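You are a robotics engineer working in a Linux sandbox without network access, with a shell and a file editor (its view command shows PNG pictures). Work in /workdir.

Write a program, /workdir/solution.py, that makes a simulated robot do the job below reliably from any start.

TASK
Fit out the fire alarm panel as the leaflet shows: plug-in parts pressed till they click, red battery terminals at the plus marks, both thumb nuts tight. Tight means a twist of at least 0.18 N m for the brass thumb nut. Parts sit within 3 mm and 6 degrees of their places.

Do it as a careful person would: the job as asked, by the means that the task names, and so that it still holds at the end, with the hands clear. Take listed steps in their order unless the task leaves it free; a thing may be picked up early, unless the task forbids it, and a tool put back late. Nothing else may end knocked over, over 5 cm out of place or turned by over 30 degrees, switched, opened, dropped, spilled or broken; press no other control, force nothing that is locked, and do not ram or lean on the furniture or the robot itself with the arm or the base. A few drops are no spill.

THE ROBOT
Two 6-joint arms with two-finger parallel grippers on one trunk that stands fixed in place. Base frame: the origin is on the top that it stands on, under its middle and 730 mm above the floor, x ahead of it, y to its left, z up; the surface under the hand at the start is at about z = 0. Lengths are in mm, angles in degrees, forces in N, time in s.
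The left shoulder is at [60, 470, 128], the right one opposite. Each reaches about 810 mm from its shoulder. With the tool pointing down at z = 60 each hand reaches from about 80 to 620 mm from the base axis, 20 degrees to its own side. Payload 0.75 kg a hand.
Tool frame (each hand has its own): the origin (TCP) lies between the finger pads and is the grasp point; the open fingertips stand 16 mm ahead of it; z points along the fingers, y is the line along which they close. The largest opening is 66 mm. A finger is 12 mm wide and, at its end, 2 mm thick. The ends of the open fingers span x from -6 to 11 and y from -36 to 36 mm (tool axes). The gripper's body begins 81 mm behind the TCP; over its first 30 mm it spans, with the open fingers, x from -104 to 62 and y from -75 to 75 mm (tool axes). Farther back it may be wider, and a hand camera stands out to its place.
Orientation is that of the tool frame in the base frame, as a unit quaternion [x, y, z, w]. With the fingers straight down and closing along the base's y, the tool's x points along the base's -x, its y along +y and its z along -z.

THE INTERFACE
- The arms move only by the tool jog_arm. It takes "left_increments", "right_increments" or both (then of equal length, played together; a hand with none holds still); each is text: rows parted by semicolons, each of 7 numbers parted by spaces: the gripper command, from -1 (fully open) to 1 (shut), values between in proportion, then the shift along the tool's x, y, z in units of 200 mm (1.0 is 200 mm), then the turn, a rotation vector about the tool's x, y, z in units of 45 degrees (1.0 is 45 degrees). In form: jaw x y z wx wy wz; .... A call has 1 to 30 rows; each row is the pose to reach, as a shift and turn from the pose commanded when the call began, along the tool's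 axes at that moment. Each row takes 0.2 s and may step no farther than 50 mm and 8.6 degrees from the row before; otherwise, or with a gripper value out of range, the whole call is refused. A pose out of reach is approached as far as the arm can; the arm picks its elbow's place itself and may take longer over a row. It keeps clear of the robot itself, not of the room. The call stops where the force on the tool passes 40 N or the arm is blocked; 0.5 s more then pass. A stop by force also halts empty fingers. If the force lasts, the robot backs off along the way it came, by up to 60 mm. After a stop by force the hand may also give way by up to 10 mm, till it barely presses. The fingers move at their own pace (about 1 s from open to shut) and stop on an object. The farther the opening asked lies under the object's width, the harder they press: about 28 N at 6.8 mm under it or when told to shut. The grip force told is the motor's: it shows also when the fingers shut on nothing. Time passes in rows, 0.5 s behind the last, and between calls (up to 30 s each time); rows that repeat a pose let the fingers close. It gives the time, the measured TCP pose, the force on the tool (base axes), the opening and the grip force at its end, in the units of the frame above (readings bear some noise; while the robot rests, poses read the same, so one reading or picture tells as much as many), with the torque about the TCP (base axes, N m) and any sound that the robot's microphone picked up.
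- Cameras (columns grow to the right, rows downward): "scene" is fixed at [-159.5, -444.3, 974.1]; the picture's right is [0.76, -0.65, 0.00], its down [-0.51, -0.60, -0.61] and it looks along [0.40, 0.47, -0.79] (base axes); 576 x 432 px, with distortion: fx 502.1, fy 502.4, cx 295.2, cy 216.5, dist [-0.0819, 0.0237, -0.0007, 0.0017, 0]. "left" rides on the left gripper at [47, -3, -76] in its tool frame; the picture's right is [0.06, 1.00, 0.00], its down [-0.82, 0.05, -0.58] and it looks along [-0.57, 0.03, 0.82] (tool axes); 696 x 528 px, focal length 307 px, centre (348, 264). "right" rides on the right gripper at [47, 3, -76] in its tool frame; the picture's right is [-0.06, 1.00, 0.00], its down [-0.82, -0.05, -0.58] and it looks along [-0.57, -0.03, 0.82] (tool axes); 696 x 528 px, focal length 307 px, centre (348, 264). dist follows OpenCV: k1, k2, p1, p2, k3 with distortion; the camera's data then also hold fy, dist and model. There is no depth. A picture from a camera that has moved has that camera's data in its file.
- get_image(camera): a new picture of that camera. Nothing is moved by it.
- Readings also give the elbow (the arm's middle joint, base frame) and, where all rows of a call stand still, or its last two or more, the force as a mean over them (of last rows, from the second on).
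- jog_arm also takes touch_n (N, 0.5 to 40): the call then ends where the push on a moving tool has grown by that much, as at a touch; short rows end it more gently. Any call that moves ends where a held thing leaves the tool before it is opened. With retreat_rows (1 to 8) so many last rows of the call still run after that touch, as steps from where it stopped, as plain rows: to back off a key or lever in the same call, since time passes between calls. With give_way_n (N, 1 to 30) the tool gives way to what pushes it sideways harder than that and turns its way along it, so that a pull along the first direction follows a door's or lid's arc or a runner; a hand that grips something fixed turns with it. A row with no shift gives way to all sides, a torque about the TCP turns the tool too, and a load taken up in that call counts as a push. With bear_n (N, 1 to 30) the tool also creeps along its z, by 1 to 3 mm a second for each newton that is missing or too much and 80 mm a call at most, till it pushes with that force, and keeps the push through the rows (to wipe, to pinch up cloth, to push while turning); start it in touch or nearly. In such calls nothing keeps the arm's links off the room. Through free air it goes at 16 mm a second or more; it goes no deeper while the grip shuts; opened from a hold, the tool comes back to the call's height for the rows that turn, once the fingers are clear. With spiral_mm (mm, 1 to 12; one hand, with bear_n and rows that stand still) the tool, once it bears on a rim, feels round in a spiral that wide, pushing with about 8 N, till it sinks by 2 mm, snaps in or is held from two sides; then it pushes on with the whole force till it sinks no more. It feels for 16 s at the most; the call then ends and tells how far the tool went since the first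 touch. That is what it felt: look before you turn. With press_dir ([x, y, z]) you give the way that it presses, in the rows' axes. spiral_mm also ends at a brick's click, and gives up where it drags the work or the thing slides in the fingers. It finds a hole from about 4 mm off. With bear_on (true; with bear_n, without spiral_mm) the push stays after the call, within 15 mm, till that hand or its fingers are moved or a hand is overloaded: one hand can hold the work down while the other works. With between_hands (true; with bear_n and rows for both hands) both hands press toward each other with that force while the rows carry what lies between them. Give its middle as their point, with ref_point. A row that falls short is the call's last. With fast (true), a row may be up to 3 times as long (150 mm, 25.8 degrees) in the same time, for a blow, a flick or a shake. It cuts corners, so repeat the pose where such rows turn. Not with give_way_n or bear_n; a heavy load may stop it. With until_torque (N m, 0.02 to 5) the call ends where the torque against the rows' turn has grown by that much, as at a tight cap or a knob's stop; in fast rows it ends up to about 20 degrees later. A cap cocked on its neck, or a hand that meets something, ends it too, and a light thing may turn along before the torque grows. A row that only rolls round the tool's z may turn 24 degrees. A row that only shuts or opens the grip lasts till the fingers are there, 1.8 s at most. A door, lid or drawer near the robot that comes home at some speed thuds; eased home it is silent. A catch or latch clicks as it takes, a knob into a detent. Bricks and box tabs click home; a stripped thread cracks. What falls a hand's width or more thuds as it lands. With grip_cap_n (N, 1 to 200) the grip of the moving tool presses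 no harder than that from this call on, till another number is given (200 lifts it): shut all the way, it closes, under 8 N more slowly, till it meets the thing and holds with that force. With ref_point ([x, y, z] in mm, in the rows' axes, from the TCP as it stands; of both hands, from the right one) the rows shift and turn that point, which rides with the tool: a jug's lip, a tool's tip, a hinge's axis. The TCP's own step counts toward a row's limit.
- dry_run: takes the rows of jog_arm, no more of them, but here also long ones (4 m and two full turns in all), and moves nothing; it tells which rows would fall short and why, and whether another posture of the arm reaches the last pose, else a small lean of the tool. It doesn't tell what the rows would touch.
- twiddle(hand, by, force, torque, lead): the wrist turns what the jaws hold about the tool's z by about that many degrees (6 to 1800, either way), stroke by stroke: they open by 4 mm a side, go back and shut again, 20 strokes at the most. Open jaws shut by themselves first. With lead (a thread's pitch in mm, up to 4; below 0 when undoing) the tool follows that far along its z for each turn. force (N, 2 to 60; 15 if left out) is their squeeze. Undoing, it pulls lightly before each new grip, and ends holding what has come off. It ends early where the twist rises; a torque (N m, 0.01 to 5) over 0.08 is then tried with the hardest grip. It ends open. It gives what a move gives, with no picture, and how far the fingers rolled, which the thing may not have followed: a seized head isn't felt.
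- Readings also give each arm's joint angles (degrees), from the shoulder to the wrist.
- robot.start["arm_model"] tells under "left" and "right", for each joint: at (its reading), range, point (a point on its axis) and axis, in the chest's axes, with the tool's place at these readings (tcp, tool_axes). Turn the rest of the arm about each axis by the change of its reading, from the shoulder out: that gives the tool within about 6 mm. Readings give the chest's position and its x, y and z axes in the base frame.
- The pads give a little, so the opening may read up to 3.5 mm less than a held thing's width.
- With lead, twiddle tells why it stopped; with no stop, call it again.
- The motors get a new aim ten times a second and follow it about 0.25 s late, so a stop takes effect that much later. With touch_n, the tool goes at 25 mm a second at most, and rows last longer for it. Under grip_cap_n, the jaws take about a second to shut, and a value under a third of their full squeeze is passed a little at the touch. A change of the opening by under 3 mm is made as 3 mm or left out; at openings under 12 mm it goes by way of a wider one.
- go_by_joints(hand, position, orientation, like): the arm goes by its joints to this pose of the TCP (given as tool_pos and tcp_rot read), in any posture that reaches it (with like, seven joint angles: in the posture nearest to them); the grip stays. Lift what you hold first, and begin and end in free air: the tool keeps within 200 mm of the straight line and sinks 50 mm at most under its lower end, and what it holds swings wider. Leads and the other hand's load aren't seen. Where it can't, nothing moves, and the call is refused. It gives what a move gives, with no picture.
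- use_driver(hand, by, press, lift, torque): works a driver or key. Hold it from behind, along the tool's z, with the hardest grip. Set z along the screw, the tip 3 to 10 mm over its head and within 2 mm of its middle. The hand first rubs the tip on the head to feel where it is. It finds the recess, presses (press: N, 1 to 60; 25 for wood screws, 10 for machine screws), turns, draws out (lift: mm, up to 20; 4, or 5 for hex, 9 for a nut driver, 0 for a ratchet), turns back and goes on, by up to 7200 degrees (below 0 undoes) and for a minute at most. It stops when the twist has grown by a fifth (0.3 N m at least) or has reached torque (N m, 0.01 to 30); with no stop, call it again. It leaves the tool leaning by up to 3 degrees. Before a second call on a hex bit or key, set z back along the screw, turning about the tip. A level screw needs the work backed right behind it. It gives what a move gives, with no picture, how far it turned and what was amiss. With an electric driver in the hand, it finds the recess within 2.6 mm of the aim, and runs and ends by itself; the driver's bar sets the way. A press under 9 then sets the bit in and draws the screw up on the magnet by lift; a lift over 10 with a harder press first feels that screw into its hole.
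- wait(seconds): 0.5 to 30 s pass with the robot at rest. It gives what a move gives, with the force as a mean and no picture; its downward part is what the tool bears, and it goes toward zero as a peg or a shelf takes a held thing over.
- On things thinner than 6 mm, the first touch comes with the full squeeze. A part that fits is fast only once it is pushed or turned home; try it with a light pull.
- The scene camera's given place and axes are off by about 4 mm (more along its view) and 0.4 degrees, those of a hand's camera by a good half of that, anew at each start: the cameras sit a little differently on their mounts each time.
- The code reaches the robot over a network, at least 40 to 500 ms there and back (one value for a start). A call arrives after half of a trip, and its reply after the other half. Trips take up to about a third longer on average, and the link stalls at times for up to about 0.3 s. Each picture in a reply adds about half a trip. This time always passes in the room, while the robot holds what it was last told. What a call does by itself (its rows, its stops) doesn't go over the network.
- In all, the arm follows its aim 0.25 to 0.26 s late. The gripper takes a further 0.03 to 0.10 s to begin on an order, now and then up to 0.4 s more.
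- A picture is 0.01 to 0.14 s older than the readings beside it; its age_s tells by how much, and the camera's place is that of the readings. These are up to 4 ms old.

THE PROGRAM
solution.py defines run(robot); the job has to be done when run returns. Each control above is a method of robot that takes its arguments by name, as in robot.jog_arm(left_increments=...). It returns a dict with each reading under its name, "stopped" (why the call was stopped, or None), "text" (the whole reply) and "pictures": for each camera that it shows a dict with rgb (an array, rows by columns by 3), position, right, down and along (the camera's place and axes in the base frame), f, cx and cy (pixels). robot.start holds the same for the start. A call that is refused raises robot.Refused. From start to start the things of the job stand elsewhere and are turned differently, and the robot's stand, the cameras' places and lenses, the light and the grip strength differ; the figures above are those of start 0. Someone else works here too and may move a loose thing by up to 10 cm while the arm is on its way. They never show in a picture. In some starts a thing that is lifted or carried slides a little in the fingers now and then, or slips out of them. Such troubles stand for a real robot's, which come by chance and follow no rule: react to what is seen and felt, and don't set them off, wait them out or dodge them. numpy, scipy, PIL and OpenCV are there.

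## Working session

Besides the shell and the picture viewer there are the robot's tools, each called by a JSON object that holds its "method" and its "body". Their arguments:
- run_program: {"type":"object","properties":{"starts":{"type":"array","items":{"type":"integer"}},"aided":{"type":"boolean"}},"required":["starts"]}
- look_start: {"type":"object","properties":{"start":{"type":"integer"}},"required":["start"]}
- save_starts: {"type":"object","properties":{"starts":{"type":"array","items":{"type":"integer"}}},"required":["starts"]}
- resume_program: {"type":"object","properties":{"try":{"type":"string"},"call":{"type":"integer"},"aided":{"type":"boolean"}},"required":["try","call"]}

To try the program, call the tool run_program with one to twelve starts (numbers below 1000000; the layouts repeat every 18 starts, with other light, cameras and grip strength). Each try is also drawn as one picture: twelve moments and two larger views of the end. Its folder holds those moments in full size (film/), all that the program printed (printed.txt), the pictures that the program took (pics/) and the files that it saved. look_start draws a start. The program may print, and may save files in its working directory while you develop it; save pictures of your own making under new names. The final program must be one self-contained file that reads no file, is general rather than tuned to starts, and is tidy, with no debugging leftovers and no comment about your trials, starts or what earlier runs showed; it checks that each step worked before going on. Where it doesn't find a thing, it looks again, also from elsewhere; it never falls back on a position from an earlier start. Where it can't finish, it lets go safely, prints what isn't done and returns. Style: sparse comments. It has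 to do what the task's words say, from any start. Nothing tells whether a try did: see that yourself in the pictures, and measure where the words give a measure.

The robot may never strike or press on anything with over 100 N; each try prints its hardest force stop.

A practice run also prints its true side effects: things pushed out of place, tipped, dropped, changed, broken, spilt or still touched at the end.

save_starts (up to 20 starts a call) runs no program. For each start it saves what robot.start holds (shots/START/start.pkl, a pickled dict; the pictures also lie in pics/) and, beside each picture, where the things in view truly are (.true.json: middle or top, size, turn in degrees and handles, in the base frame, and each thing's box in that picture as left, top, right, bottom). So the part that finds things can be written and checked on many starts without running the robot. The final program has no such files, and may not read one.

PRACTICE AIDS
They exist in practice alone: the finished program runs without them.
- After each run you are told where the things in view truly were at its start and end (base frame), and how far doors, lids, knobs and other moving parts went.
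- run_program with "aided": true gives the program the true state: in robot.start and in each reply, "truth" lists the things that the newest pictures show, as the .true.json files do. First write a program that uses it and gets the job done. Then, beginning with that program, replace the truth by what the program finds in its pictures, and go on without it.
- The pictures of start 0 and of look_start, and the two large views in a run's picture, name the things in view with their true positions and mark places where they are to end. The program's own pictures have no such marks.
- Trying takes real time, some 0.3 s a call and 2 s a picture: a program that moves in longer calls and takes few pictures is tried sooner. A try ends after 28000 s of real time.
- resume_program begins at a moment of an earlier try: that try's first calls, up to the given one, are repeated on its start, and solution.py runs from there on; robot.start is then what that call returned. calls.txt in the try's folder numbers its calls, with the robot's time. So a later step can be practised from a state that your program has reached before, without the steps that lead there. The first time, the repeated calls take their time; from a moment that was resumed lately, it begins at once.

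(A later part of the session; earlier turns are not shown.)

```bash
cd /workdir; cat src/30_arm.py src/65_nut.py
```

```text
# ---------------------------------------------------------------- the arms

UPPER_ARM, ELBOW_CRANK, FOREARM, HAND, REACH = 305.85, 11.23, 300.0, 199.7, 603.0
JOINT_LOW = np.array([-120, -95, 19, -100, 12, -171.0])
JOINT_HIGH = np.array([120, 67, 153, 100, 123, 171.0])
STIFFNESS = np.array([2.0, 5.2, 4.2, 1.0, 2.2, 0.5])  # N m per degree
HEAVY = np.array([False, True, True, False, False, False])
STILL = np.zeros(6)
FULL_GRIP, LIGHT_GRIP, BACK_OFF, LIFT = 200, 12, 42, 22


def gravity_load(q):
    """Roughly how hard gravity turns each joint."""
    forearm = turn('y', q[1] + q[2])
    wrist = forearm @ turn('z', q[3])
    moment = np.cross((wrist @ turn('y', q[4]))[:3, 2], [0, 0, -1])
    elbow = forearm[0, 2] + 0.15 * moment[1]
    shoulder = elbow + 1.3 * np.sin(np.radians(q[1] + ELBOW_CRANK))
    return np.array([0, shoulder, elbow, moment @ forearm[:3, 2], moment @ wrist[:3, 1], 0])


def slopes(function, q):
    """The twist of a pose for a degree at each joint."""
    T = function(q)
    return np.array([offset(function(q + step), T) for step in np.eye(6) * 0.01]).T * 100


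class Arm:
    """One arm. Joint vectors are as read; `errors` (offsets, flex, camera mount) turn them into true poses.

    The joints stick: `slack` tells for each, from -1 to 1, to which side of its play it was last driven.
    """

    def __init__(self, robot, side):
        self.robot, self.side, self.sign = robot, side, -1 if side == 'left' else 1
        model = robot.start['arm_model'][side]
        self.shoulder = np.round(robot.start['chest position']) + model['point'][1]
        self.errors, self.base = np.zeros(16), np.eye(4)
        self.slack, self.opening, self.clicked = np.zeros(6), 66.0, False
        self.read(robot.start)
        self.anchor()
        picture = robot.start['pictures'][side]
        axes = Rotation.from_matrix(np.array([picture['right'], picture['down'], picture['along']]).T).as_matrix()
        camera = pose(axes, picture['position'])
        self.stated_mount = inv(self.forward(self.q)) @ camera
        self.tint = View(picture, camera, self.stated_mount, self.gap).table_tint()

    def read(self, reply):
        side, weights = self.side, 1 / np.r_[[0.15] * 3, [0.035] * 3]
        DBG['time'] = reply['time_s']; DBG['calls'] += 1; DBG['grip'] = reply[side + '_gripper_force']  # DBG
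        stated = pose(Rotation.from_quat(reply[side + '_tcp_rot']).as_matrix(), reply[side + '_tool_pos'])
        angles = np.delete(reply[side + '_joint angles'], 2)
        J, miss = slopes(self.forward, angles) * weights[:, None], offset(stated, self.forward(angles)) * weights
        self.q = angles + np.linalg.solve(J.T @ J + np.eye(6) / 0.03 ** 2, J.T @ miss)
        self.gap, self.force = reply[side + '_finger_gap'], self.base[:3, :3] @ reply[side + '_contact_force']
        self.twist = float(reply[side + '_ft_torque'] @ -stated[:3, 2])
        self.text, self.stopped = reply['text'], reply['stopped']
        self.clicked |= 'snap' in self.text
        if 'heard' in self.text or 'short' in self.text: log('   TEXT', [l for l in self.text.split('\n') if 'heard' in l or 'short' in l])  # DBG
        return reply

    def elbow(self, q):
        return shift(*self.shoulder) @ turn('z', self.sign * q[0]) @ turn('y', q[1] + ELBOW_CRANK) @ shift(z=UPPER_ARM)

    def forward(self, q):
        wrist = self.elbow(q) @ turn('y', q[2] - ELBOW_CRANK) @ shift(z=FOREARM) @ turn('z', self.sign * q[3])
        return wrist @ turn('y', q[4]) @ turn('z', self.sign * q[5]) @ shift(z=HAND)

    def inverse(self, T):
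        w = T[:3, 3] - HAND * T[:3, 2] - self.shoulder
        reach = np.clip(size(w), 10, UPPER_ARM + FOREARM - 1e-6)
        bend = np.degrees(np.arccos((reach ** 2 - UPPER_ARM ** 2 - FOREARM ** 2) / (2 * UPPER_ARM * FOREARM)))
        lift = np.degrees(np.arctan2(size(w[:2]), w[2])
                          - np.arccos((reach ** 2 + UPPER_ARM ** 2 - FOREARM ** 2) / (2 * reach * UPPER_ARM)))
        M = (turn('z', heading(w)) @ turn('y', lift + bend)).T[:3, :3] @ T[:3, :3]
        return np.array([self.sign * heading(w), lift - ELBOW_CRANK, bend + ELBOW_CRANK, self.sign * heading(M[:, 2]),
                         np.degrees(np.arccos(np.clip(M[2, 2], -1, 1))), self.sign * heading([-M[2, 0], M[2, 1]])])

    @staticmethod
    def bend(q, errors):
        return errors[:6] + np.r_[0, errors[6:10], 0] * gravity_load(q)

    def tool(self, q=None):
        q = self.q if q is None else q
        return self.base @ self.forward(q + self.bend(q, self.errors))

    def mount(self):
        return nudge(self.stated_mount, self.errors[10:])

    def aim(self, T):
        q = self.inverse(inv(self.base) @ T)
        return q - self.bend(q - self.errors[:6], self.errors)

    def reachable(self, T):
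        """The pose, leaning just so far that the wrist is within reach."""
        ray = T[:3, 3] - carry(self.base, self.shoulder)
        allowed = np.arccos(np.clip((size(ray) ** 2 + HAND ** 2 - REACH ** 2) / (2 * size(ray) * HAND), -1, 1))
        excess = np.degrees(np.arccos(np.clip(unit(ray) @ T[:3, 2], -1, 1)) - allowed)
        return nudge(T, np.r_[0, 0, 0, excess * unit(np.cross(T[:3, 2], ray))]) if excess > 0 else T

    def margin(self, T):
        """Degrees left to the nearest joint limit at this pose."""
        q = self.aim(T)
        return float(min((q - JOINT_LOW).min(), (JOINT_HIGH - q).min()))

    def rest_pose(self):
        return self.base @ pointing((260, -self.sign * 440, 210))

    def viewing(self, target, distance, yaw, lean, row=200):
        """The tool pose that shows the target in the middle of that row of the picture."""
        T = pointing((0, 0, 0), yaw, lean)
        camera = T @ self.mount()
        return shift(*(target - carry(camera, distance * unit(np.array([0, (row - 264) / 307, 1]))))) @ T

    def look(self):
        reply = self.robot.get_image(camera=self.side)
        picture = reply['pictures'][self.side]
        DBG['calls'] += 1; DBG['keys'] = list(reply)  # DBG
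        view = View(picture, self.tool() @ self.mount(), self.mount(), self.gap)
        view.arm, view.q = self, self.q
        view.balance(self.tint)
        view.index = len(DBG['pics']); DBG['pics'].append(dict(pic={k: v for k, v in picture.items() if k != 'rgb'}, side=self.side, q=self.q, gap=self.gap, camera=view.camera, mount=view.mount, base=self.base, tint=self.tint, truth=reply.get('truth'), time=DBG['time'], call=DBG['calls']))  # DBG
        return view

    def command(self, q, slack):
        """The pose to ask for so that the joints, which sag and stick, come to rest at q."""
        load = gravity_load(q)[1]
        sag = np.array([0, 0.65 * load - 0.5, 0, 0, 0, 0])
        friction = np.array([0.14, 0.4 + 0.13 * abs(load), 0.4, 0.17, 0.2, 0.2])
        return self.forward(q - sag + friction * slack)

    def give(self, q, force):
        """How far the joints yield when the fingertips push with that force."""
        return np.degrees(slopes(lambda q: self.tool(q) @ shift(*TIP), q)[:3].T / 1000) @ force / STIFFNESS

    def fine(self, q, point=shift(*TIP)):
        """Joint steps that take a point a millimetre along x and y, sparing the heavy joints, and straight down."""
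        J, side = slopes(lambda q: self.tool(q) @ point, q), np.zeros((6, 3))
        side[[0, 4, 5]] = np.linalg.inv(J[np.ix_([0, 1, 5], [0, 4, 5])])
        down = -J[2] / STIFFNESS * HEAVY
        down -= side @ (J @ down)[[0, 1, 5]]
        return side[:, :2], down / -(J[2] @ down)

    def anchor(self):
        """Takes the present pose, which has to be in free air, as the outcome of the standing command."""
        self.aimed, self.ordered = self.q, self.command(self.q, self.slack)

    def jog(self, rows, **options):
        jaw = np.clip(1 - self.opening / 33, -1, 1)
        text = '; '.join(' '.join('%.5f' % v for v in (jaw, *row[:3] / 200, *row[3:] / 45)) for row in rows)
        try:
            self.read(self.robot.jog_arm(**{self.side + '_increments': text}, **options))
        except self.robot.Refused as refusal:
            raise Trouble('a move of the %s arm was refused: %s' % (self.side, refusal))
        self.ordered = self.ordered @ nudge(np.eye(4), rows[-1])
        if self.stopped or 'now the measured one' in self.text:
            self.aimed, self.ordered = self.q, self.forward(self.q)
        if self.q[2] < ELBOW_CRANK + 2:
            self.bend_elbow()
        if 'spiral_mm' in options: log('   TEXT', [l for l in self.text.split('\n') if not l.startswith(('left_', 'right_', 'chest', 'time', 'stops so')) and 'joints allow' not in l])  # DBG
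        if DBG['time'] > DBG.get('limit', 1e9): raise SystemExit('time limit')  # DBG
        if self.stopped and ('left the tool' in self.stopped or not {'bear_n', 'until_torque'} & set(options)):
            log('   stopped:', self.stopped)  # DBG
            raise Trouble('the %s arm was %s' % (self.side, self.stopped))

    def bend_elbow(self):
        """An elbow that gets quite straight may go on to the wrong side, and would stay there."""
        q, stopped = self.aim(self.reachable(self.tool())), self.stopped
        slack = np.clip(q - self.q, -1, 1)
        T = self.command(q, slack)
        log('   ELBOW', self.q, q)  # DBG
        try:
            self.read(self.robot.go_by_joints(hand=self.side, position=T[:3, 3].tolist(), like=np.insert(q, 2, 0).tolist(),
                                              orientation=Rotation.from_matrix(T[:3, :3]).as_quat().tolist()))
            self.aimed, self.ordered, self.slack, self.stopped = self.q, T, slack, stopped
        except self.robot.Refused as refusal:
            print('The %s elbow stays straight: %s' % (self.side, refusal))
        log('   ELBOW now', self.q, self.force)  # DBG

    def steer(self, steps):
        """Goes through joint vectors, each with its slack and with a further turn that makes the joints push."""
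        poses = [self.ordered]
        for q, slack, push in steps:
            start = poses[-1]
            change = offset(self.command(q + push, slack), start)
            count = int(max(size(change[:3]) / 48, size(change[3:]) / 8.3)) + 1
            poses += [nudge(start, change * k / count) for k in range(1, count + 1)]
        self.aimed, self.slack, _ = steps[-1]
        while len(poses) > 1:
            rows = [offset(inv(poses[0]) @ T, np.eye(4)) for T in poses[1:31]]
            rows = list(itertools.takewhile(lambda row: size(row[3:]) < 170, rows))
            self.ordered = poses[0]
            self.jog(rows)
            poses = [self.ordered] + poses[len(rows) + 1:]

    def between(self, start, goal, step):
        change = offset(self.forward(goal), self.forward(start))
        count = int(max(size(change[:3]) / step, size(change[3:]) / 6.5, np.abs(goal - start).max() / 6.5)) + 1
        return [start + (goal - start) * k / count for k in range(1, count + 1)]

    def traced(self, path):
        """Steps through these joint vectors, with the slack that each move takes up."""
        steps = [(self.aimed, self.slack, 0)]
        for q in path:
            steps.append((q, np.clip(steps[-1][1] + (q - steps[-1][0]) / 0.08, -1, 1), 0))
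        return steps[1:]

    def follow(self, stations, step=30.0):
        """Moves through joint vectors in free air."""
        legs = zip([self.aimed, *stations], stations)
        self.steer(self.traced([q for a, b in legs for q in self.between(a, b, step)]))
        self.anchor()

    def straight(self, *goals, step=12.0):
        path = []
        for start, goal in zip([self.tool(self.aimed), *goals], goals):
            change = offset(goal, start)
            count = int(max(size(change[:3]) / step, size(change[3:]) / 6)) + 1
            path += [self.aim(self.reachable(nudge(start, change * k / count))) for k in range(1, count + 1)]
        return path

    def slide(self, *goals, step=12.0):
        """Moves the tool in straight lines through these poses."""
        self.follow(self.straight(*goals, step=step))

    def settle(self, goal, within, tries=3, by=()):
        """Comes down to the pose, each time from the same side of the joints' play; returns what is left over."""
        q = self.aim(self.reachable(goal))
        down = self.fine(q)[1]
        above = q - 3 * down - np.where(down < 0, -0.17, 0.17)
        lead = self.straight(*by, self.tool(above))[:-1]
        for _ in range(tries):
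            self.follow([*lead, above, above, q])
            miss, lead = offset(self.tool(q) @ shift(*TIP), self.tool() @ shift(*TIP)), []
            log('      settle', miss)  # DBG
            if size(miss * [1, 1, 0.5, 0.5, 0.5, 1]) < within:
                break
        return miss

    def push(self, force):
        """Pushes straight down with about this force, and not sideways."""
        before, start = self.ordered, self.inverse(self.ordered)
        change = self.give(self.q, self.force - [0, 0, force])
        count = int(max(abs(self.force[2] - force) / 3, size(offset(self.forward(start + change), before)[:3]) / 4)) + 1
        self.jog([offset(inv(before) @ self.forward(start + change * (k + 1) / count), np.eye(4)) for k in range(count)])
        self.aimed, self.slack = self.q, np.zeros(6)

    def ease(self):
        self.push(0)
        self.anchor()

    def bear(self, force, rows, **options):
        """Goes down till it bears on something, and keeps bearing through the rows."""
        self.jog(rows, bear_n=force, press_dir=[float(v) for v in -self.tool()[2, :3]], **options)
        self.aimed, self.slack, self.ordered = self.q, np.zeros(6), self.forward(self.q)

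    @property
    def roll(self):
        return self.sign * self.q[5]

    def rolling(self, angle, step=23.0):
        """Rows that turn the hand about its own axis till the wrist stands at that angle."""
        count = int(abs(angle - self.roll) / step) + 1
        return [np.r_[STILL[:5], (angle - self.roll) * (k + 1) / count] for k in range(count)]

    def set_jaws(self, opening, **options):
        self.opening = opening
        self.jog([STILL], **options)

    def holds(self, width):
        return self.opening == 0 and self.gap > width - 5

    def let_go(self, opening):
        self.set_jaws(opening)
        self.slide(self.tool(self.aimed) @ shift(z=-BACK_OFF))


class Calibration:
    """Finds where the panel stands and the arms' errors from the hand cameras' views of panel and fingers."""

    ARM_SPREAD = np.r_[2, 1.5, 1.5, 4, 2, 2, [0.4] * 4, 2.5, 2.5, 4, [0.3] * 3]
    SPREAD = np.r_[60, 60, 2.5, 10, ARM_SPREAD, ARM_SPREAD]
    NOISE = np.r_[[0.45] * 3, [0.1] * 3]

    def __init__(self, arms):
        self.arms, self.sightings, self.mounts = arms, [], {}
        self.start_at(np.zeros(3), 0)

    def start_at(self, place, yaw):
        self.guess = np.r_[place[:2], 0, yaw, np.zeros(32)]
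        self.values, self.covariance = self.guess.copy(), np.diag(self.SPREAD ** 2)
        self.publish()

    def columns(self, arm):
        return np.r_[0:4, np.arange(16) + 4 + 16 * self.arms.index(arm)]

    @staticmethod
    def base(values):
        return inv(shift(*values[:3]) @ turn('z', values[3]))

    def publish(self):
        for arm in self.arms:
            arm.base, arm.errors = self.base(self.values), self.values[self.columns(arm)[4:]]

    def camera(self, arm, q, own):
        return self.base(own) @ arm.forward(q + arm.bend(q, own[4:])) @ nudge(arm.stated_mount, own[14:])

    def linearised(self, arm, q):
        own = self.values[self.columns(arm)]
        camera, J = self.camera(arm, q, own), np.zeros((6, len(self.values)))
        for column, step in zip(self.columns(arm), np.eye(len(own)) * 0.01):
            J[:, column] = offset(self.camera(arm, q, own + step), camera) / 0.01
        return camera, J

    @staticmethod
    def lever(camera):
        """Turns a twist about the camera into the same motion about the work frame's origin."""
        L = np.eye(6)
        L[:3, 3:] = np.radians(np.cross(camera[:3, 3], np.eye(3)).T)
        return L

    def spread(self, view):
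        """The covariance of the panel's apparent pose in this view."""
        camera, J = self.linearised(view.arm, view.q)
        L = self.lever(camera)
        return L @ (J @ self.covariance @ J.T + np.diag(self.NOISE ** 2)) @ L.T

    def add_panel(self, view, fit):
        camera = inv(fit.pose) @ view.camera
        L = self.lever(view.camera)
        noise = np.linalg.inv(L.T @ fit.information @ L + 1e-4 * np.eye(6)) + np.diag(self.NOISE ** 2)
        self.sightings.append([view.arm, view.q, camera, np.linalg.inv(noise), None])
        self.solve()

    def add_fingers(self, arm, place):
        self.mounts[arm] = place - arm.stated_mount[:3, 3]
        self.solve()

    def solve(self):
        for _ in range(2):
            H = np.diag(self.SPREAD ** -2.0)
            wish = H @ self.guess
            for arm, place in self.mounts.items():
                columns, weight = self.columns(arm)[14:17], np.array([0.5, 0.3, 0.5]) ** -2
                H[columns, columns] += weight
                wish[columns] += weight * place
            for sighting in self.sightings:
                arm, q, seen, weight, linear = sighting
                if linear is None or np.abs(linear[0] - self.values).max() > 0.5:
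                    camera, J = self.linearised(arm, q)
                    linear = sighting[4] = self.values, J, offset(seen, camera) + J @ self.values
                H += linear[1].T @ weight @ linear[1]
                wish += linear[1].T @ weight @ linear[2]
            self.covariance = np.linalg.inv(H)
            self.values = self.covariance @ wish
        self.publish()


# ---------------------------------------------------------------- the thumb nuts

PITCH, FREE_TURNS, ROLL = 1.0, 5.3, 163
TIGHT = 0.27  # N m as read, which includes the wrist's own friction


class Nut:
    """A thumb nut on its stud, which the wrist turns stroke by stroke."""

    def __init__(self, thing, plan, seat):
        self.thing, self.plan, self.seat, self.arm = thing, plan, seat, plan.arm
        self.opening, self.turns = plan.width + 14, 0.0
        self.q = self.arm.aim(shift(z=2) @ seat @ plan.grip)

    def grip(self, roll):
        return self.arm.tool(np.r_[self.q[:5], self.arm.sign * roll])

    def take(self, roll, squeeze):
        arm, goal = self.arm, self.grip(roll)
        arm.opening = self.opening
        arm.jog([STILL, *arm.rolling(roll)])
        arm.anchor()
        miss = offset(goal, arm.tool())
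        log('   rolled back', miss[:3], arm.force)  # DBG
        if size(miss[:3] * [1, 1, 0.55]) > 2:
            miss = arm.settle(goal, 1.8)
            arm.steer([(arm.aimed, np.zeros(6), 0)])
        arm.set_jaws(0, grip_cap_n=squeeze)
        log('   regrip', miss[:3], offset(goal, arm.tool())[:3], arm.gap, arm.force, '%.3f' % arm.twist, DBG['grip'])  # DBG
        if abs(arm.gap - self.plan.width + 1) > 3:
            raise Trouble('the fingers have missed the thumb nut')

    def stroke(self, rows, bear=None, **options):
        """Returns whether the twist has risen."""
        arm, start = self.arm, self.arm.roll
        arm.bear(bear, rows, **options) if bear else arm.jog(rows, **options)
        self.turns += (arm.roll - start) / 360
        log('   STROKE', '%.1f %.2f %.3f' % (arm.roll - start, self.turns, arm.twist), offset(self.grip(arm.roll), arm.tool())[:3], arm.gap, arm.force, arm.stopped)  # DBG
        return 'torque' in (arm.stopped or '')

    def let_go(self):
        self.arm.set_jaws(self.opening)
        self.arm.anchor()
        self.arm.slide(self.arm.tool() @ shift(z=-BACK_OFF))

    def start(self):
        """Turns it on under a light push; a light pull then tells whether the thread has caught."""
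        arm = self.arm
        for _ in range(3):
            try:
                self.stroke(arm.rolling(ROLL, 15), 4, until_torque=0.15)
                arm.ease()
                height = arm.tool()[2, 3]
                for _ in range(4):
                    arm.push(-7)
                    log('   pull', arm.tool()[2, 3] - height, arm.force)  # DBG
                    if arm.tool()[2, 3] > height + 3:
                        return False
                arm.ease()
                return True
            except Trouble as trouble:
                log('TROUBLE', trouble)  # DBG
                self.take(-ROLL, FULL_GRIP)
        raise Trouble('the thumb nut does not catch its thread')

    def run(self, turns):
        """Runs it down with a light grip, till it has made so many turns in all or is twice felt to bear."""
        arm, felt = self.arm, 0
        for _ in range(16):
            if felt > 1 or self.turns > turns - 0.08:
                return
            try:
                self.take(-ROLL, LIGHT_GRIP)
                start = self.turns
                rises = self.stroke(arm.rolling(min(ROLL, arm.roll + 360 * (turns - start))), until_torque=0.1)
                felt = rises + felt * (rises and self.turns - start < 0.15)
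                arm.ease()
            except Trouble as trouble:
                log('TROUBLE', trouble)  # DBG
                self.let_go()
        raise Trouble('the thumb nut cannot be run down')

    def tighten(self):
        """Turns it with a firm grip till the twist is well over the measure; returns the degrees that this took."""
        arm, start = self.arm, self.turns
        for attempt in range(12):
            try:
                self.take(-100, FULL_GRIP)
                if not self.stroke(arm.rolling(45, 5), until_torque=0.17):
                    continue
                arm.ease()
                place, twists = arm.tool()[:2, 3], [0]
                while len(twists) < 40 and size(arm.tool()[:2, 3] - place) < 3.5:
                    self.stroke([np.r_[STILL[:5], 2.5]] * 3)
                    twists.append(arm.twist)
                    if np.mean(twists[-2:]) > max(TIGHT - 0.007 * attempt, 0.23):
                        print('Thumb nut tightened with %.2f N m.' % np.mean(twists[-2:]))
                        return 360 * (self.turns - start)
            except Trouble as trouble:
                log('TROUBLE', trouble)  # DBG
                self.let_go()
        raise Trouble('a thumb nut does not get tight')
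```

```bash
cd /workdir; cat src/20_edges.py src/60_setup.py
```

```text
# ---------------------------------------------------------------- fitting models to pictures

class View:
    """A hand camera's picture, with the pose that it is believed to have."""

    def __init__(self, picture, camera, mount, gap):
        self.camera, self.mount, self.gap = camera, mount, gap
        self.f, self.centre = picture['f'], np.array([picture['cx'], picture['cy']], float)
        self.image = picture['rgb'].astype(np.float32)
        self.height, self.width = self.image.shape[:2]
        self.free = ~self.covered([solid.moved(self.tool) for solid in finger_solids(gap)], 4, True)

    @property
    def tool(self):
        return self.camera @ inv(self.mount)

    @property
    def eye(self):
        return self.camera[:3, 3]

    def table_tint(self):
        """The camera's colour cast, from the grey table to the sides of the robot."""
        uv = np.stack(np.meshgrid(np.arange(2, self.width, 5), np.arange(2, self.height, 5)), -1).reshape(-1, 2)
        x, y, _ = self.at_height(uv, 0).T
        uv = uv[self.free[uv[:, 1], uv[:, 0]] & (x > 120) & (x < 560) & (np.abs(y) < 540) & (np.abs(y) > 240)]
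        colours = self.image[uv[:, 1], uv[:, 0]]
        return np.median(colours / (colours.mean(1, keepdims=True) + 1), 0) if len(uv) > 300 else np.ones(3)

    def balance(self, tint):
        """Scales the picture so that the table has its usual grey."""
        small = cv2.resize(self.image, None, fx=0.125, fy=0.125, interpolation=cv2.INTER_AREA) / tint
        level = small.mean(2)
        greys = level[(np.ptp(small, axis=2) < 0.04 * level) & (level > 75)]
        gain = TABLE[0] / np.percentile(greys, 60) if len(greys) > 250 else 0.95
        self.image *= (np.clip(gain, 0.55, 1.6) / tint).astype(np.float32)
        self.soft = cv2.GaussianBlur(self.image, (0, 0), 0.9)
        small, level = small * np.clip(gain, 0.55, 1.6), level * np.clip(gain, 0.55, 1.6)
        weight = ((np.ptp(small, axis=2) < 0.06 * level) & (level > 75) & (level < 155)).astype(float)[..., None]
        local = (cv2.GaussianBlur(small * weight, (0, 0), 6) + 0.01 * TABLE) \
            / (cv2.GaussianBlur(weight, (0, 0), 6)[..., None] + 0.01)
        self.even = self.soft * cv2.resize(TABLE / local, (self.width, self.height)).astype(np.float32)

    def project(self, points):
        seen = carry(inv(self.camera), points)
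        return seen[..., :2] / np.maximum(seen[..., 2:], 1.0) * self.f + self.centre

    def rays(self, pixels):
        flat = (np.asarray(pixels, float) - self.centre) / self.f
        return np.concatenate([flat, np.ones_like(flat[..., :1])], -1) @ self.camera[:3, :3].T

    def at_height(self, pixels, z):
        rays = self.rays(pixels)
        return self.eye + rays * (z - self.eye[2]) / np.minimum(rays[..., 2:], -1e-3)

    def shows(self, points, margin=5):
        uv = self.project(points)
        inside = ((uv >= margin) & (uv < np.array([self.width, self.height]) - margin)).all(-1)
        inside &= carry(inv(self.camera), points)[..., 2] > 15
        cell = np.where(inside[..., None], uv, 0).astype(int)
        return inside & self.free[cell[..., 1], cell[..., 0]]

    def covered(self, solids, grow=0, to_bottom=False):
        mask = np.zeros((self.height, self.width), np.uint8)
        for solid in solids:
            if carry(inv(self.camera), solid.corners)[:, 2].max() < 15:
                continue
            uv = np.clip(self.project(solid.corners), -4000, 4000)
            if to_bottom:
                uv = np.r_[uv, np.c_[uv[len(uv) // 2:, 0], np.full(len(uv) // 2, self.height)]]
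            cv2.fillConvexPoly(mask, cv2.convexHull(np.round(uv).astype(np.int32)), 1)
        return cv2.dilate(mask, np.ones((2 * grow + 1,) * 2, np.uint8)) > 0

    def box(self, points, grow=0):
        uv = self.project(points)
        return uv.min(0) - grow, uv.max(0) + grow

    def scenery(self, solids, low=(0, 0), high=(696, 528)):
        """A model of those solids that reach into this part of the picture."""
        boxes = [self.box(solid.corners) for solid in solids]
        solids = [solid for solid, (a, b) in zip(solids, boxes) if (a < high).all() and (b > low).all()]
        return Model(solids) if solids else None

    def sees(self, points, solids, margin=5):
        """Which points show in the picture and are hidden by none of the solids."""
        shown, scenery = self.shows(points, margin), self.scenery(solids)
        if scenery and shown.any():
            depth = carry(inv(self.camera), points[shown])[:, 2]
            shown[shown] = scenery.cast(self, np.eye(4), self.project(points[shown]))[2] > depth - 3
        return shown

    def sample(self, pixels, image=None):
        grid = np.asarray(pixels, np.float32).reshape(len(pixels), -1, 2)
        values = cv2.remap(self.image if image is None else image, grid, None, cv2.INTER_LINEAR,
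                           borderMode=cv2.BORDER_REPLICATE)
        return values.reshape(*np.shape(pixels)[:-1], -1)


class Model:
    """Solids whose edges can be looked for in a picture."""

    def __init__(self, solids):
        self.solids = solids
        counts = [len(s.levels) for s in solids]
        self.first = np.cumsum([0] + counts[:-1])
        self.owner = np.repeat(np.arange(len(solids)), counts)
        self.normals = np.vstack([s.normals for s in solids]).astype(np.float32)
        self.levels = np.concatenate([s.levels for s in solids]).astype(np.float32)
        self.colours = np.array([s.colour for s in solids], float)[self.owner]
        self.opaque = np.array([s.colour != CLEAR for s in solids])[self.owner]
        self.edges = np.vstack([s.edges for s in solids])
        self.edge_owner = np.repeat(np.arange(len(solids)), [len(s.edges) for s in solids])
        self.corners = np.vstack([s.corners for s in solids])

    def cast(self, view, T, pixels):
        """The solid (or -1), the face and the depth seen at these pixels."""
        slope = (view.rays(pixels) @ T[:3, :3]).astype(np.float32) @ self.normals.T
        slope[np.abs(slope) < 1e-9] = 1e-9
        reach = (self.levels - self.normals @ carry(inv(T), view.eye).astype(np.float32)) / slope
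        entries = np.where(slope < 0, reach, -1e9)
        enter = np.maximum.reduceat(entries, self.first, 1)
        leave = np.minimum.reduceat(np.where(slope > 0, reach, 1e9), self.first, 1)
        enter = np.where((enter < leave) & (enter > 0), enter, 1e9)
        solid, depth = enter.argmin(1), enter.min(1)
        face = np.where(self.owner == solid[:, None], entries, -2e9).argmax(1)
        return np.where(depth < 1e8, solid, -1), face, depth

    def shades(self, T):
        return self.colours * (1 - 0.42 * self.opaque * np.clip(1 - self.normals @ T[2, :3], 0, 1))[:, None]

    def marks(self, view, T, spacing, scenery=None):
        """Visible points on the edges: place, normal in the picture, colour step, solids on both sides."""
        start, along = self.edges[:, 0], self.edges[:, 1] - self.edges[:, 0]
        ends = np.clip(view.project(carry(T, self.edges)), -700, 1400)
        length = np.linalg.norm(ends[:, 1] - ends[:, 0], axis=1)
        count = np.maximum(np.round(length / spacing), length > spacing / 2).astype(int)
        edge = np.repeat(np.arange(len(count)), count)
        part = (np.arange(len(edge)) - np.repeat(np.cumsum(count) - count, count) + 0.5) / count[edge]
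        points = start[edge] + along[edge] * part[:, None]
        keep = view.shows(carry(T, points))
        points, edge = points[keep], edge[keep]
        uv = view.project(carry(T, points))
        normal = unit(view.project(carry(T, points + 0.01 * along[edge])) - uv)[:, ::-1] * [-1, 1]
        depth = carry(inv(view.camera) @ T, points)[:, 2]
        own, clear, step, sides = False, True, 0, []
        for side in (-1, 1):
            solid, face, seen = self.cast(view, T, uv + 0.6 * side * normal)
            colour = np.where(solid[:, None] < 0, TABLE, self.shades(T)[face])
            own = own | (solid == self.edge_owner[edge]) & (np.abs(seen - depth) < 3)
            if scenery:
                _, face, other = scenery.cast(view, np.eye(4), uv + 1.5 * side * normal)
                colour = np.where((other < seen - 3)[:, None], scenery.shades(np.eye(4))[face], colour)
                seen = np.minimum(seen, other + 1)
            clear, step = clear & (seen > depth - 3), step + side * colour
            sides.append(solid)
        keep = own & clear & (np.linalg.norm(step, axis=1) > 12)
        return points[keep], normal[keep], step[keep], np.stack(sides, 1)[keep]


def find_edges(view, pixels, normals, steps, reach, signed):
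    """The shift along each normal to the edge that fits the colour step best, and its weight."""
    run = np.arange(-reach - 1, reach + 1.01, 0.5)
    line = pixels[:, None] + normals[:, None] * run[:, None]
    tangent = (normals[:, ::-1] * [1, -1])[:, None]
    profile = sum(view.sample(line + tangent * k) for k in (-1.5, 0, 1.5)) / 3
    change, run = profile[:, 3:] - profile[:, :-3], (run[3:] + run[:-3]) / 2
    gain = np.where(signed[:, None], (change * unit(steps)[:, None]).sum(2), np.linalg.norm(change, axis=2))
    peak = (gain[:, 1:-1] >= gain[:, 2:]) & (gain[:, 1:-1] > gain[:, :-2])
    score = np.where(peak, gain[:, 1:-1] * (1 - 0.5 * (run[1:-1] / reach) ** 2), -1)
    best, row = score.argmax(1) + 1, np.arange(len(pixels))
    a, b, c = gain[row, best - 1], gain[row, best], gain[row, best + 1]
    found = (score.max(1) > 3.5) & (b > 0.1 * signed * np.linalg.norm(steps, axis=1))
    moves = run[best] + 0.5 * np.clip((a - c) / (2 * (a - 2 * b + c) - 1e-9), -0.5, 0.5)
    return moves, np.where(found, np.minimum(b / 25, 1), 0)


class Fit:
    """A model's pose refined on a picture's edges, under a Gaussian prior on its twist from the guess."""

    def __init__(self, model, view, guess, spread, reaches=(6, 4, 2.5, 2), spacing=5, scenery=None, choose=None):
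        spread = np.asarray(spread, float)
        prior = np.linalg.inv(spread) if spread.ndim == 2 else np.diag(spread ** -2)
        self.pose, self.share, self.count, self.information, marked = guess, 0.0, 0, np.zeros((6, 6)), None
        for reach in reaches:
            if marked is None or np.abs(offset(self.pose, marked) / [4, 4, 4, 2, 2, 2]).max() > 1:
                marked = self.pose
                points, normals, steps, sides = model.marks(view, marked, spacing, scenery)
                use, signed = choose(points, steps, sides) if choose else (np.ones(len(points), bool),) * 2
                points, normals, steps, sides, signed = (a[use] for a in (points, normals, steps, sides, signed))
            if len(points) < 8:
                self.share, self.count = 0.0, 0
                return
            pixels = view.project(carry(self.pose, points))
            moves, strength = find_edges(view, pixels, normals, steps, reach, signed)
            goal = (pixels * normals).sum(1) + moves
            for softness in (1.0, 0.5, 0.33, 0.33):
                world = carry(self.pose, points)
                seen = carry(inv(view.camera), world)
                miss = goal - (view.project(world) * normals).sum(1)
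                pull = np.c_[normals, -(normals * seen[:, :2]).sum(1) / seen[:, 2]] * view.f / seen[:, 2:]
                pull = pull @ view.camera[:3, :3].T
                J = np.c_[pull, np.radians(np.cross(world - self.pose[:3, 3], pull))]
                weight = 2.5 * strength / (1 + (miss / (softness * reach)) ** 2) ** 2
                self.information = J.T @ (J * weight[:, None])
                wish = J.T @ (weight * miss) + prior @ offset(guess, self.pose)
                self.pose = nudge(self.pose, np.linalg.solve(self.information + prior, wish))
            self.points, self.sides, self.count = points, sides, len(points)
            self.matched = (strength > 0) & (np.abs(miss) < 1)
            self.share = float(self.matched.mean())


def best_of(model, view, guesses, reach, spacing=14):
    """Among poses, each slid over the picture by up to reach pixels, the one that lies best on edges."""
    soft = cv2.GaussianBlur(view.image, (0, 0), 1.5)
    slopes = np.concatenate([cv2.Sobel(soft, -1, 1, 0), cv2.Sobel(soft, -1, 0, 1)], 2) * view.free[..., None] / 8
    points, normals, steps, _ = model.marks(view, guesses[0], spacing)
    if len(points) < 20:
        return guesses[0]
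    wanted = np.c_[unit(steps) * normals[:, :1], unit(steps) * normals[:, 1:]].astype(np.float32)
    slides = np.array(list(itertools.product(np.arange(-reach, reach + 1, 2), repeat=2)))
    found = []
    for guess in guesses:
        pixels = np.round(view.project(carry(guess, points))).astype(int)
        cell = np.clip(pixels + slides[:, None], 0, [view.width - 1, view.height - 1])
        score = np.clip((slopes[cell[..., 1], cell[..., 0]] * wanted).sum(2), -6, 6).mean(1)
        found.append((score.max(), guess, slides[score.argmax()]))
    _, guess, slide = max(found, key=lambda item: item[0])
    middle = carry(guess, points).mean(0)
    return shift(*(view.at_height(view.project(middle) + slide, middle[2]) - middle)) @ guess


# ---------------------------------------------------------------- getting one's bearings

class Bench:
    """The two arms, and what they know of the panel and their own errors."""

    def __init__(self, robot):
        self.robot = robot
        self.arms = self.left, self.right = Arm(robot, 'left'), Arm(robot, 'right')
        self.calibration = Calibration(self.arms)
        self.panel = Model(panel_solids())

    def measure_fingers(self, view):
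        def outline(points, steps, sides):
            chosen = (sides.min(1) < 0) & (points[:, 2] > -9)
            return chosen, chosen

        model, tool = Model(finger_solids(view.gap, 1)), view.tool
        free, view.free = view.free, np.ones_like(view.free)
        guess = best_of(model, view, [tool @ shift(z=z) for z in (0, -4, 4)], 20, 4)
        fit = Fit(model, view, guess, [3, 3, 3, 0.05, 0.05, 0.05], (8, 5, 3, 2, 2), 3, choose=outline)
        view.free = free
        log('fingers', view.arm.side, fit.share, fit.count, (inv(fit.pose) @ view.camera)[:3, 3] - view.arm.stated_mount[:3, 3])  # DBG
        if fit.share > 0.6:
            self.calibration.add_fingers(view.arm, (inv(fit.pose) @ view.camera)[:3, 3])
        return fit.share > 0.6

    def board_in(self, view):
        """The middle and yaw of the green circuit board, and whether all of it shows."""
        rgb = cv2.GaussianBlur(view.image, (0, 0), 1.2) + 4
        green = (rgb @ [-0.5, 1, -0.5] > 0.13 * rgb.mean(2)) & view.free
        green = cv2.morphologyEx(green.astype(np.uint8), cv2.MORPH_CLOSE, np.ones((5, 5), np.uint8))
        outlines = cv2.findContours(green, cv2.RETR_EXTERNAL, cv2.CHAIN_APPROX_NONE)[0]
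        outlines = [view.at_height(o[:, 0], BOARD_TOP)[:, :2].astype(np.float32) for o in outlines]
        outlines = [o for o in outlines if 4000 < cv2.contourArea(o) < 50000 and np.abs(o).max() < 900]
        if not outlines:
            return None
        middle, sides, yaw = cv2.minAreaRect(max(outlines, key=cv2.contourArea))
        log('board', middle, sides, yaw)  # DBG
        return np.array([*middle, BOARD_TOP]), wrap(yaw, 90), 165 < min(sides) and max(sides) < 215

    def find_panel(self):
        arm = self.left
        spots = [np.array([x, y, 0.0]) for x, y in ((390, 90), (390, 220), (300, 0), (250, 200), (430, -20))]
        for _ in range(9):
            if not spots:
                break
            spot = spots.pop(0)
            goals = [arm.viewing(spot, 330, -35, lean, 170) for lean in (-5, 0, 5, 10, 15, 20, 30)]
            arm.follow([arm.aim(next((goal for goal in goals if arm.margin(goal) > 3), goals[-1]))])
            view = arm.look()
            board = self.board_in(view)
            if board is None:
                continue
            middle, yaw, whole = board
            if whole:
                guess = shift(*middle[:2]) @ turn('z', yaw) @ shift(y=-60)
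                tries = [guess @ shift(z=z) @ turn('z', a) for z in (0, -12, 12) for a in (0, -2, 2)]
                fit = Fit(self.panel, view, best_of(self.panel, view, tries, 14), [30, 30, 30, 5, 5, 5],
                          (10, 7, 5, 3, 2, 2), 8)
                log('first fit', fit.share, fit.count)  # DBG
                if fit.share > 0.7:
                    self.calibration.start_at(fit.pose[:3, 3], heading(fit.pose[:3, 0]))
                    view.camera = arm.base @ view.camera
                    fit.pose, fit.information = arm.base @ fit.pose, np.diag(1 / np.r_[[1.0] * 3, [0.3] * 3] ** 2)
                    self.calibration.add_panel(view, fit)
                    return
            if size(middle[:2] - spot[:2]) > 15:
                spots.insert(0, middle)
        raise Trouble('the panel was not found')

    def sight_panel(self, view, model, enough):
        """The panel as the view shows it, or None. The search widens till it fits well."""
        spread, fits = self.calibration.spread(view), []
        doubt = np.sqrt(spread.diagonal())[:3].max()
        turned = [shift(z=z) @ turn('z', a) for z in (0, -7, 7) for a in (0, -2, 2, -4, 4)]
        tilted = [T @ turn(axis, a) for T in turned for axis in 'xy' for a in (-4, 4)]
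        for guesses, reach in (([], 0), (turned, 16), (turned, 44), (tilted, 44))[int(doubt > 3.5) + int(doubt > 9):]:
            guess = best_of(model, view, guesses, reach) if guesses else np.eye(4)
            for reaches in [(10, 7, 5, 3, 2, 2)] * 3 if guesses else [(8, 5, 3, 2, 2)]:
                fits.append(Fit(model, view, guess, 9 * spread + bool(fits) * np.diag([9, 9, 9, 1, 1, 1]), reaches, 8))
                guess = fits[-1].pose
                if fits[-1].share > enough + 0.05:
                    break
            fit = max(fits, key=lambda fit: fit.share * (fit.count > 100))
            if fit.share > enough + 0.05:
                break
        log('   panel', view.index, view.arm.side, '%.2f' % fit.share, fit.count, len(fits), 'doubt %.1f' % doubt, 'tool', offset(inv(fit.pose) @ view.tool, view.tool))  # DBG
        DBG['pics'][view.index]['seen'] = inv(fit.pose) @ view.camera  # DBG
        return fit if fit.share > enough and fit.count > 100 else None

    def calibrate(self):
        """Returns the views that were taken for it."""
        self.right.follow([self.right.aim(self.right.rest_pose())])
        self.find_panel()
        views = []
        for arm in self.arms:
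            side, wanted = -arm.sign, 5
            for x, y, z, yaw, lean in ((-20, 110, 190, 0, -15), (-30, 130, 150, -70, -30), (-40, 120, 140, 50, -35),
                                       (-130, 130, 130, -10, 25), (-30, 140, 130, -150, -20), (-60, 90, 170, -30, -10),
                                       (-30, 100, 180, 10, -20), (-80, 60, 150, -50, 0)):
                goal = pointing((x, side * y + 10, z), side * yaw, lean)
                while arm.margin(goal) < 2 and abs(goal[1, 3]) < 260:
                    goal = shift(-6, side * 10) @ goal
                arm.follow([arm.aim(goal)])
                views.append(arm.look())
                fit = self.sight_panel(views[-1], self.panel, 0.68)
                if fit:
                    self.calibration.add_panel(views[-1], fit)
                    wanted -= 1
                if not wanted:
                    break
            if wanted > 2:
                raise Trouble('the %s camera does not make out the panel' % arm.side)
            arm.follow([arm.aim(arm.rest_pose())])
            views.append(arm.look())
            self.measure_fingers(views[-1])
        log('calibration', self.calibration.values)  # DBG
        for view in views:
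            view.mount = view.arm.mount()
            view.camera = view.arm.tool(view.q) @ view.mount
            DBG['pics'][view.index].update(final=view.camera, fmount=view.mount)  # DBG
        return views
```

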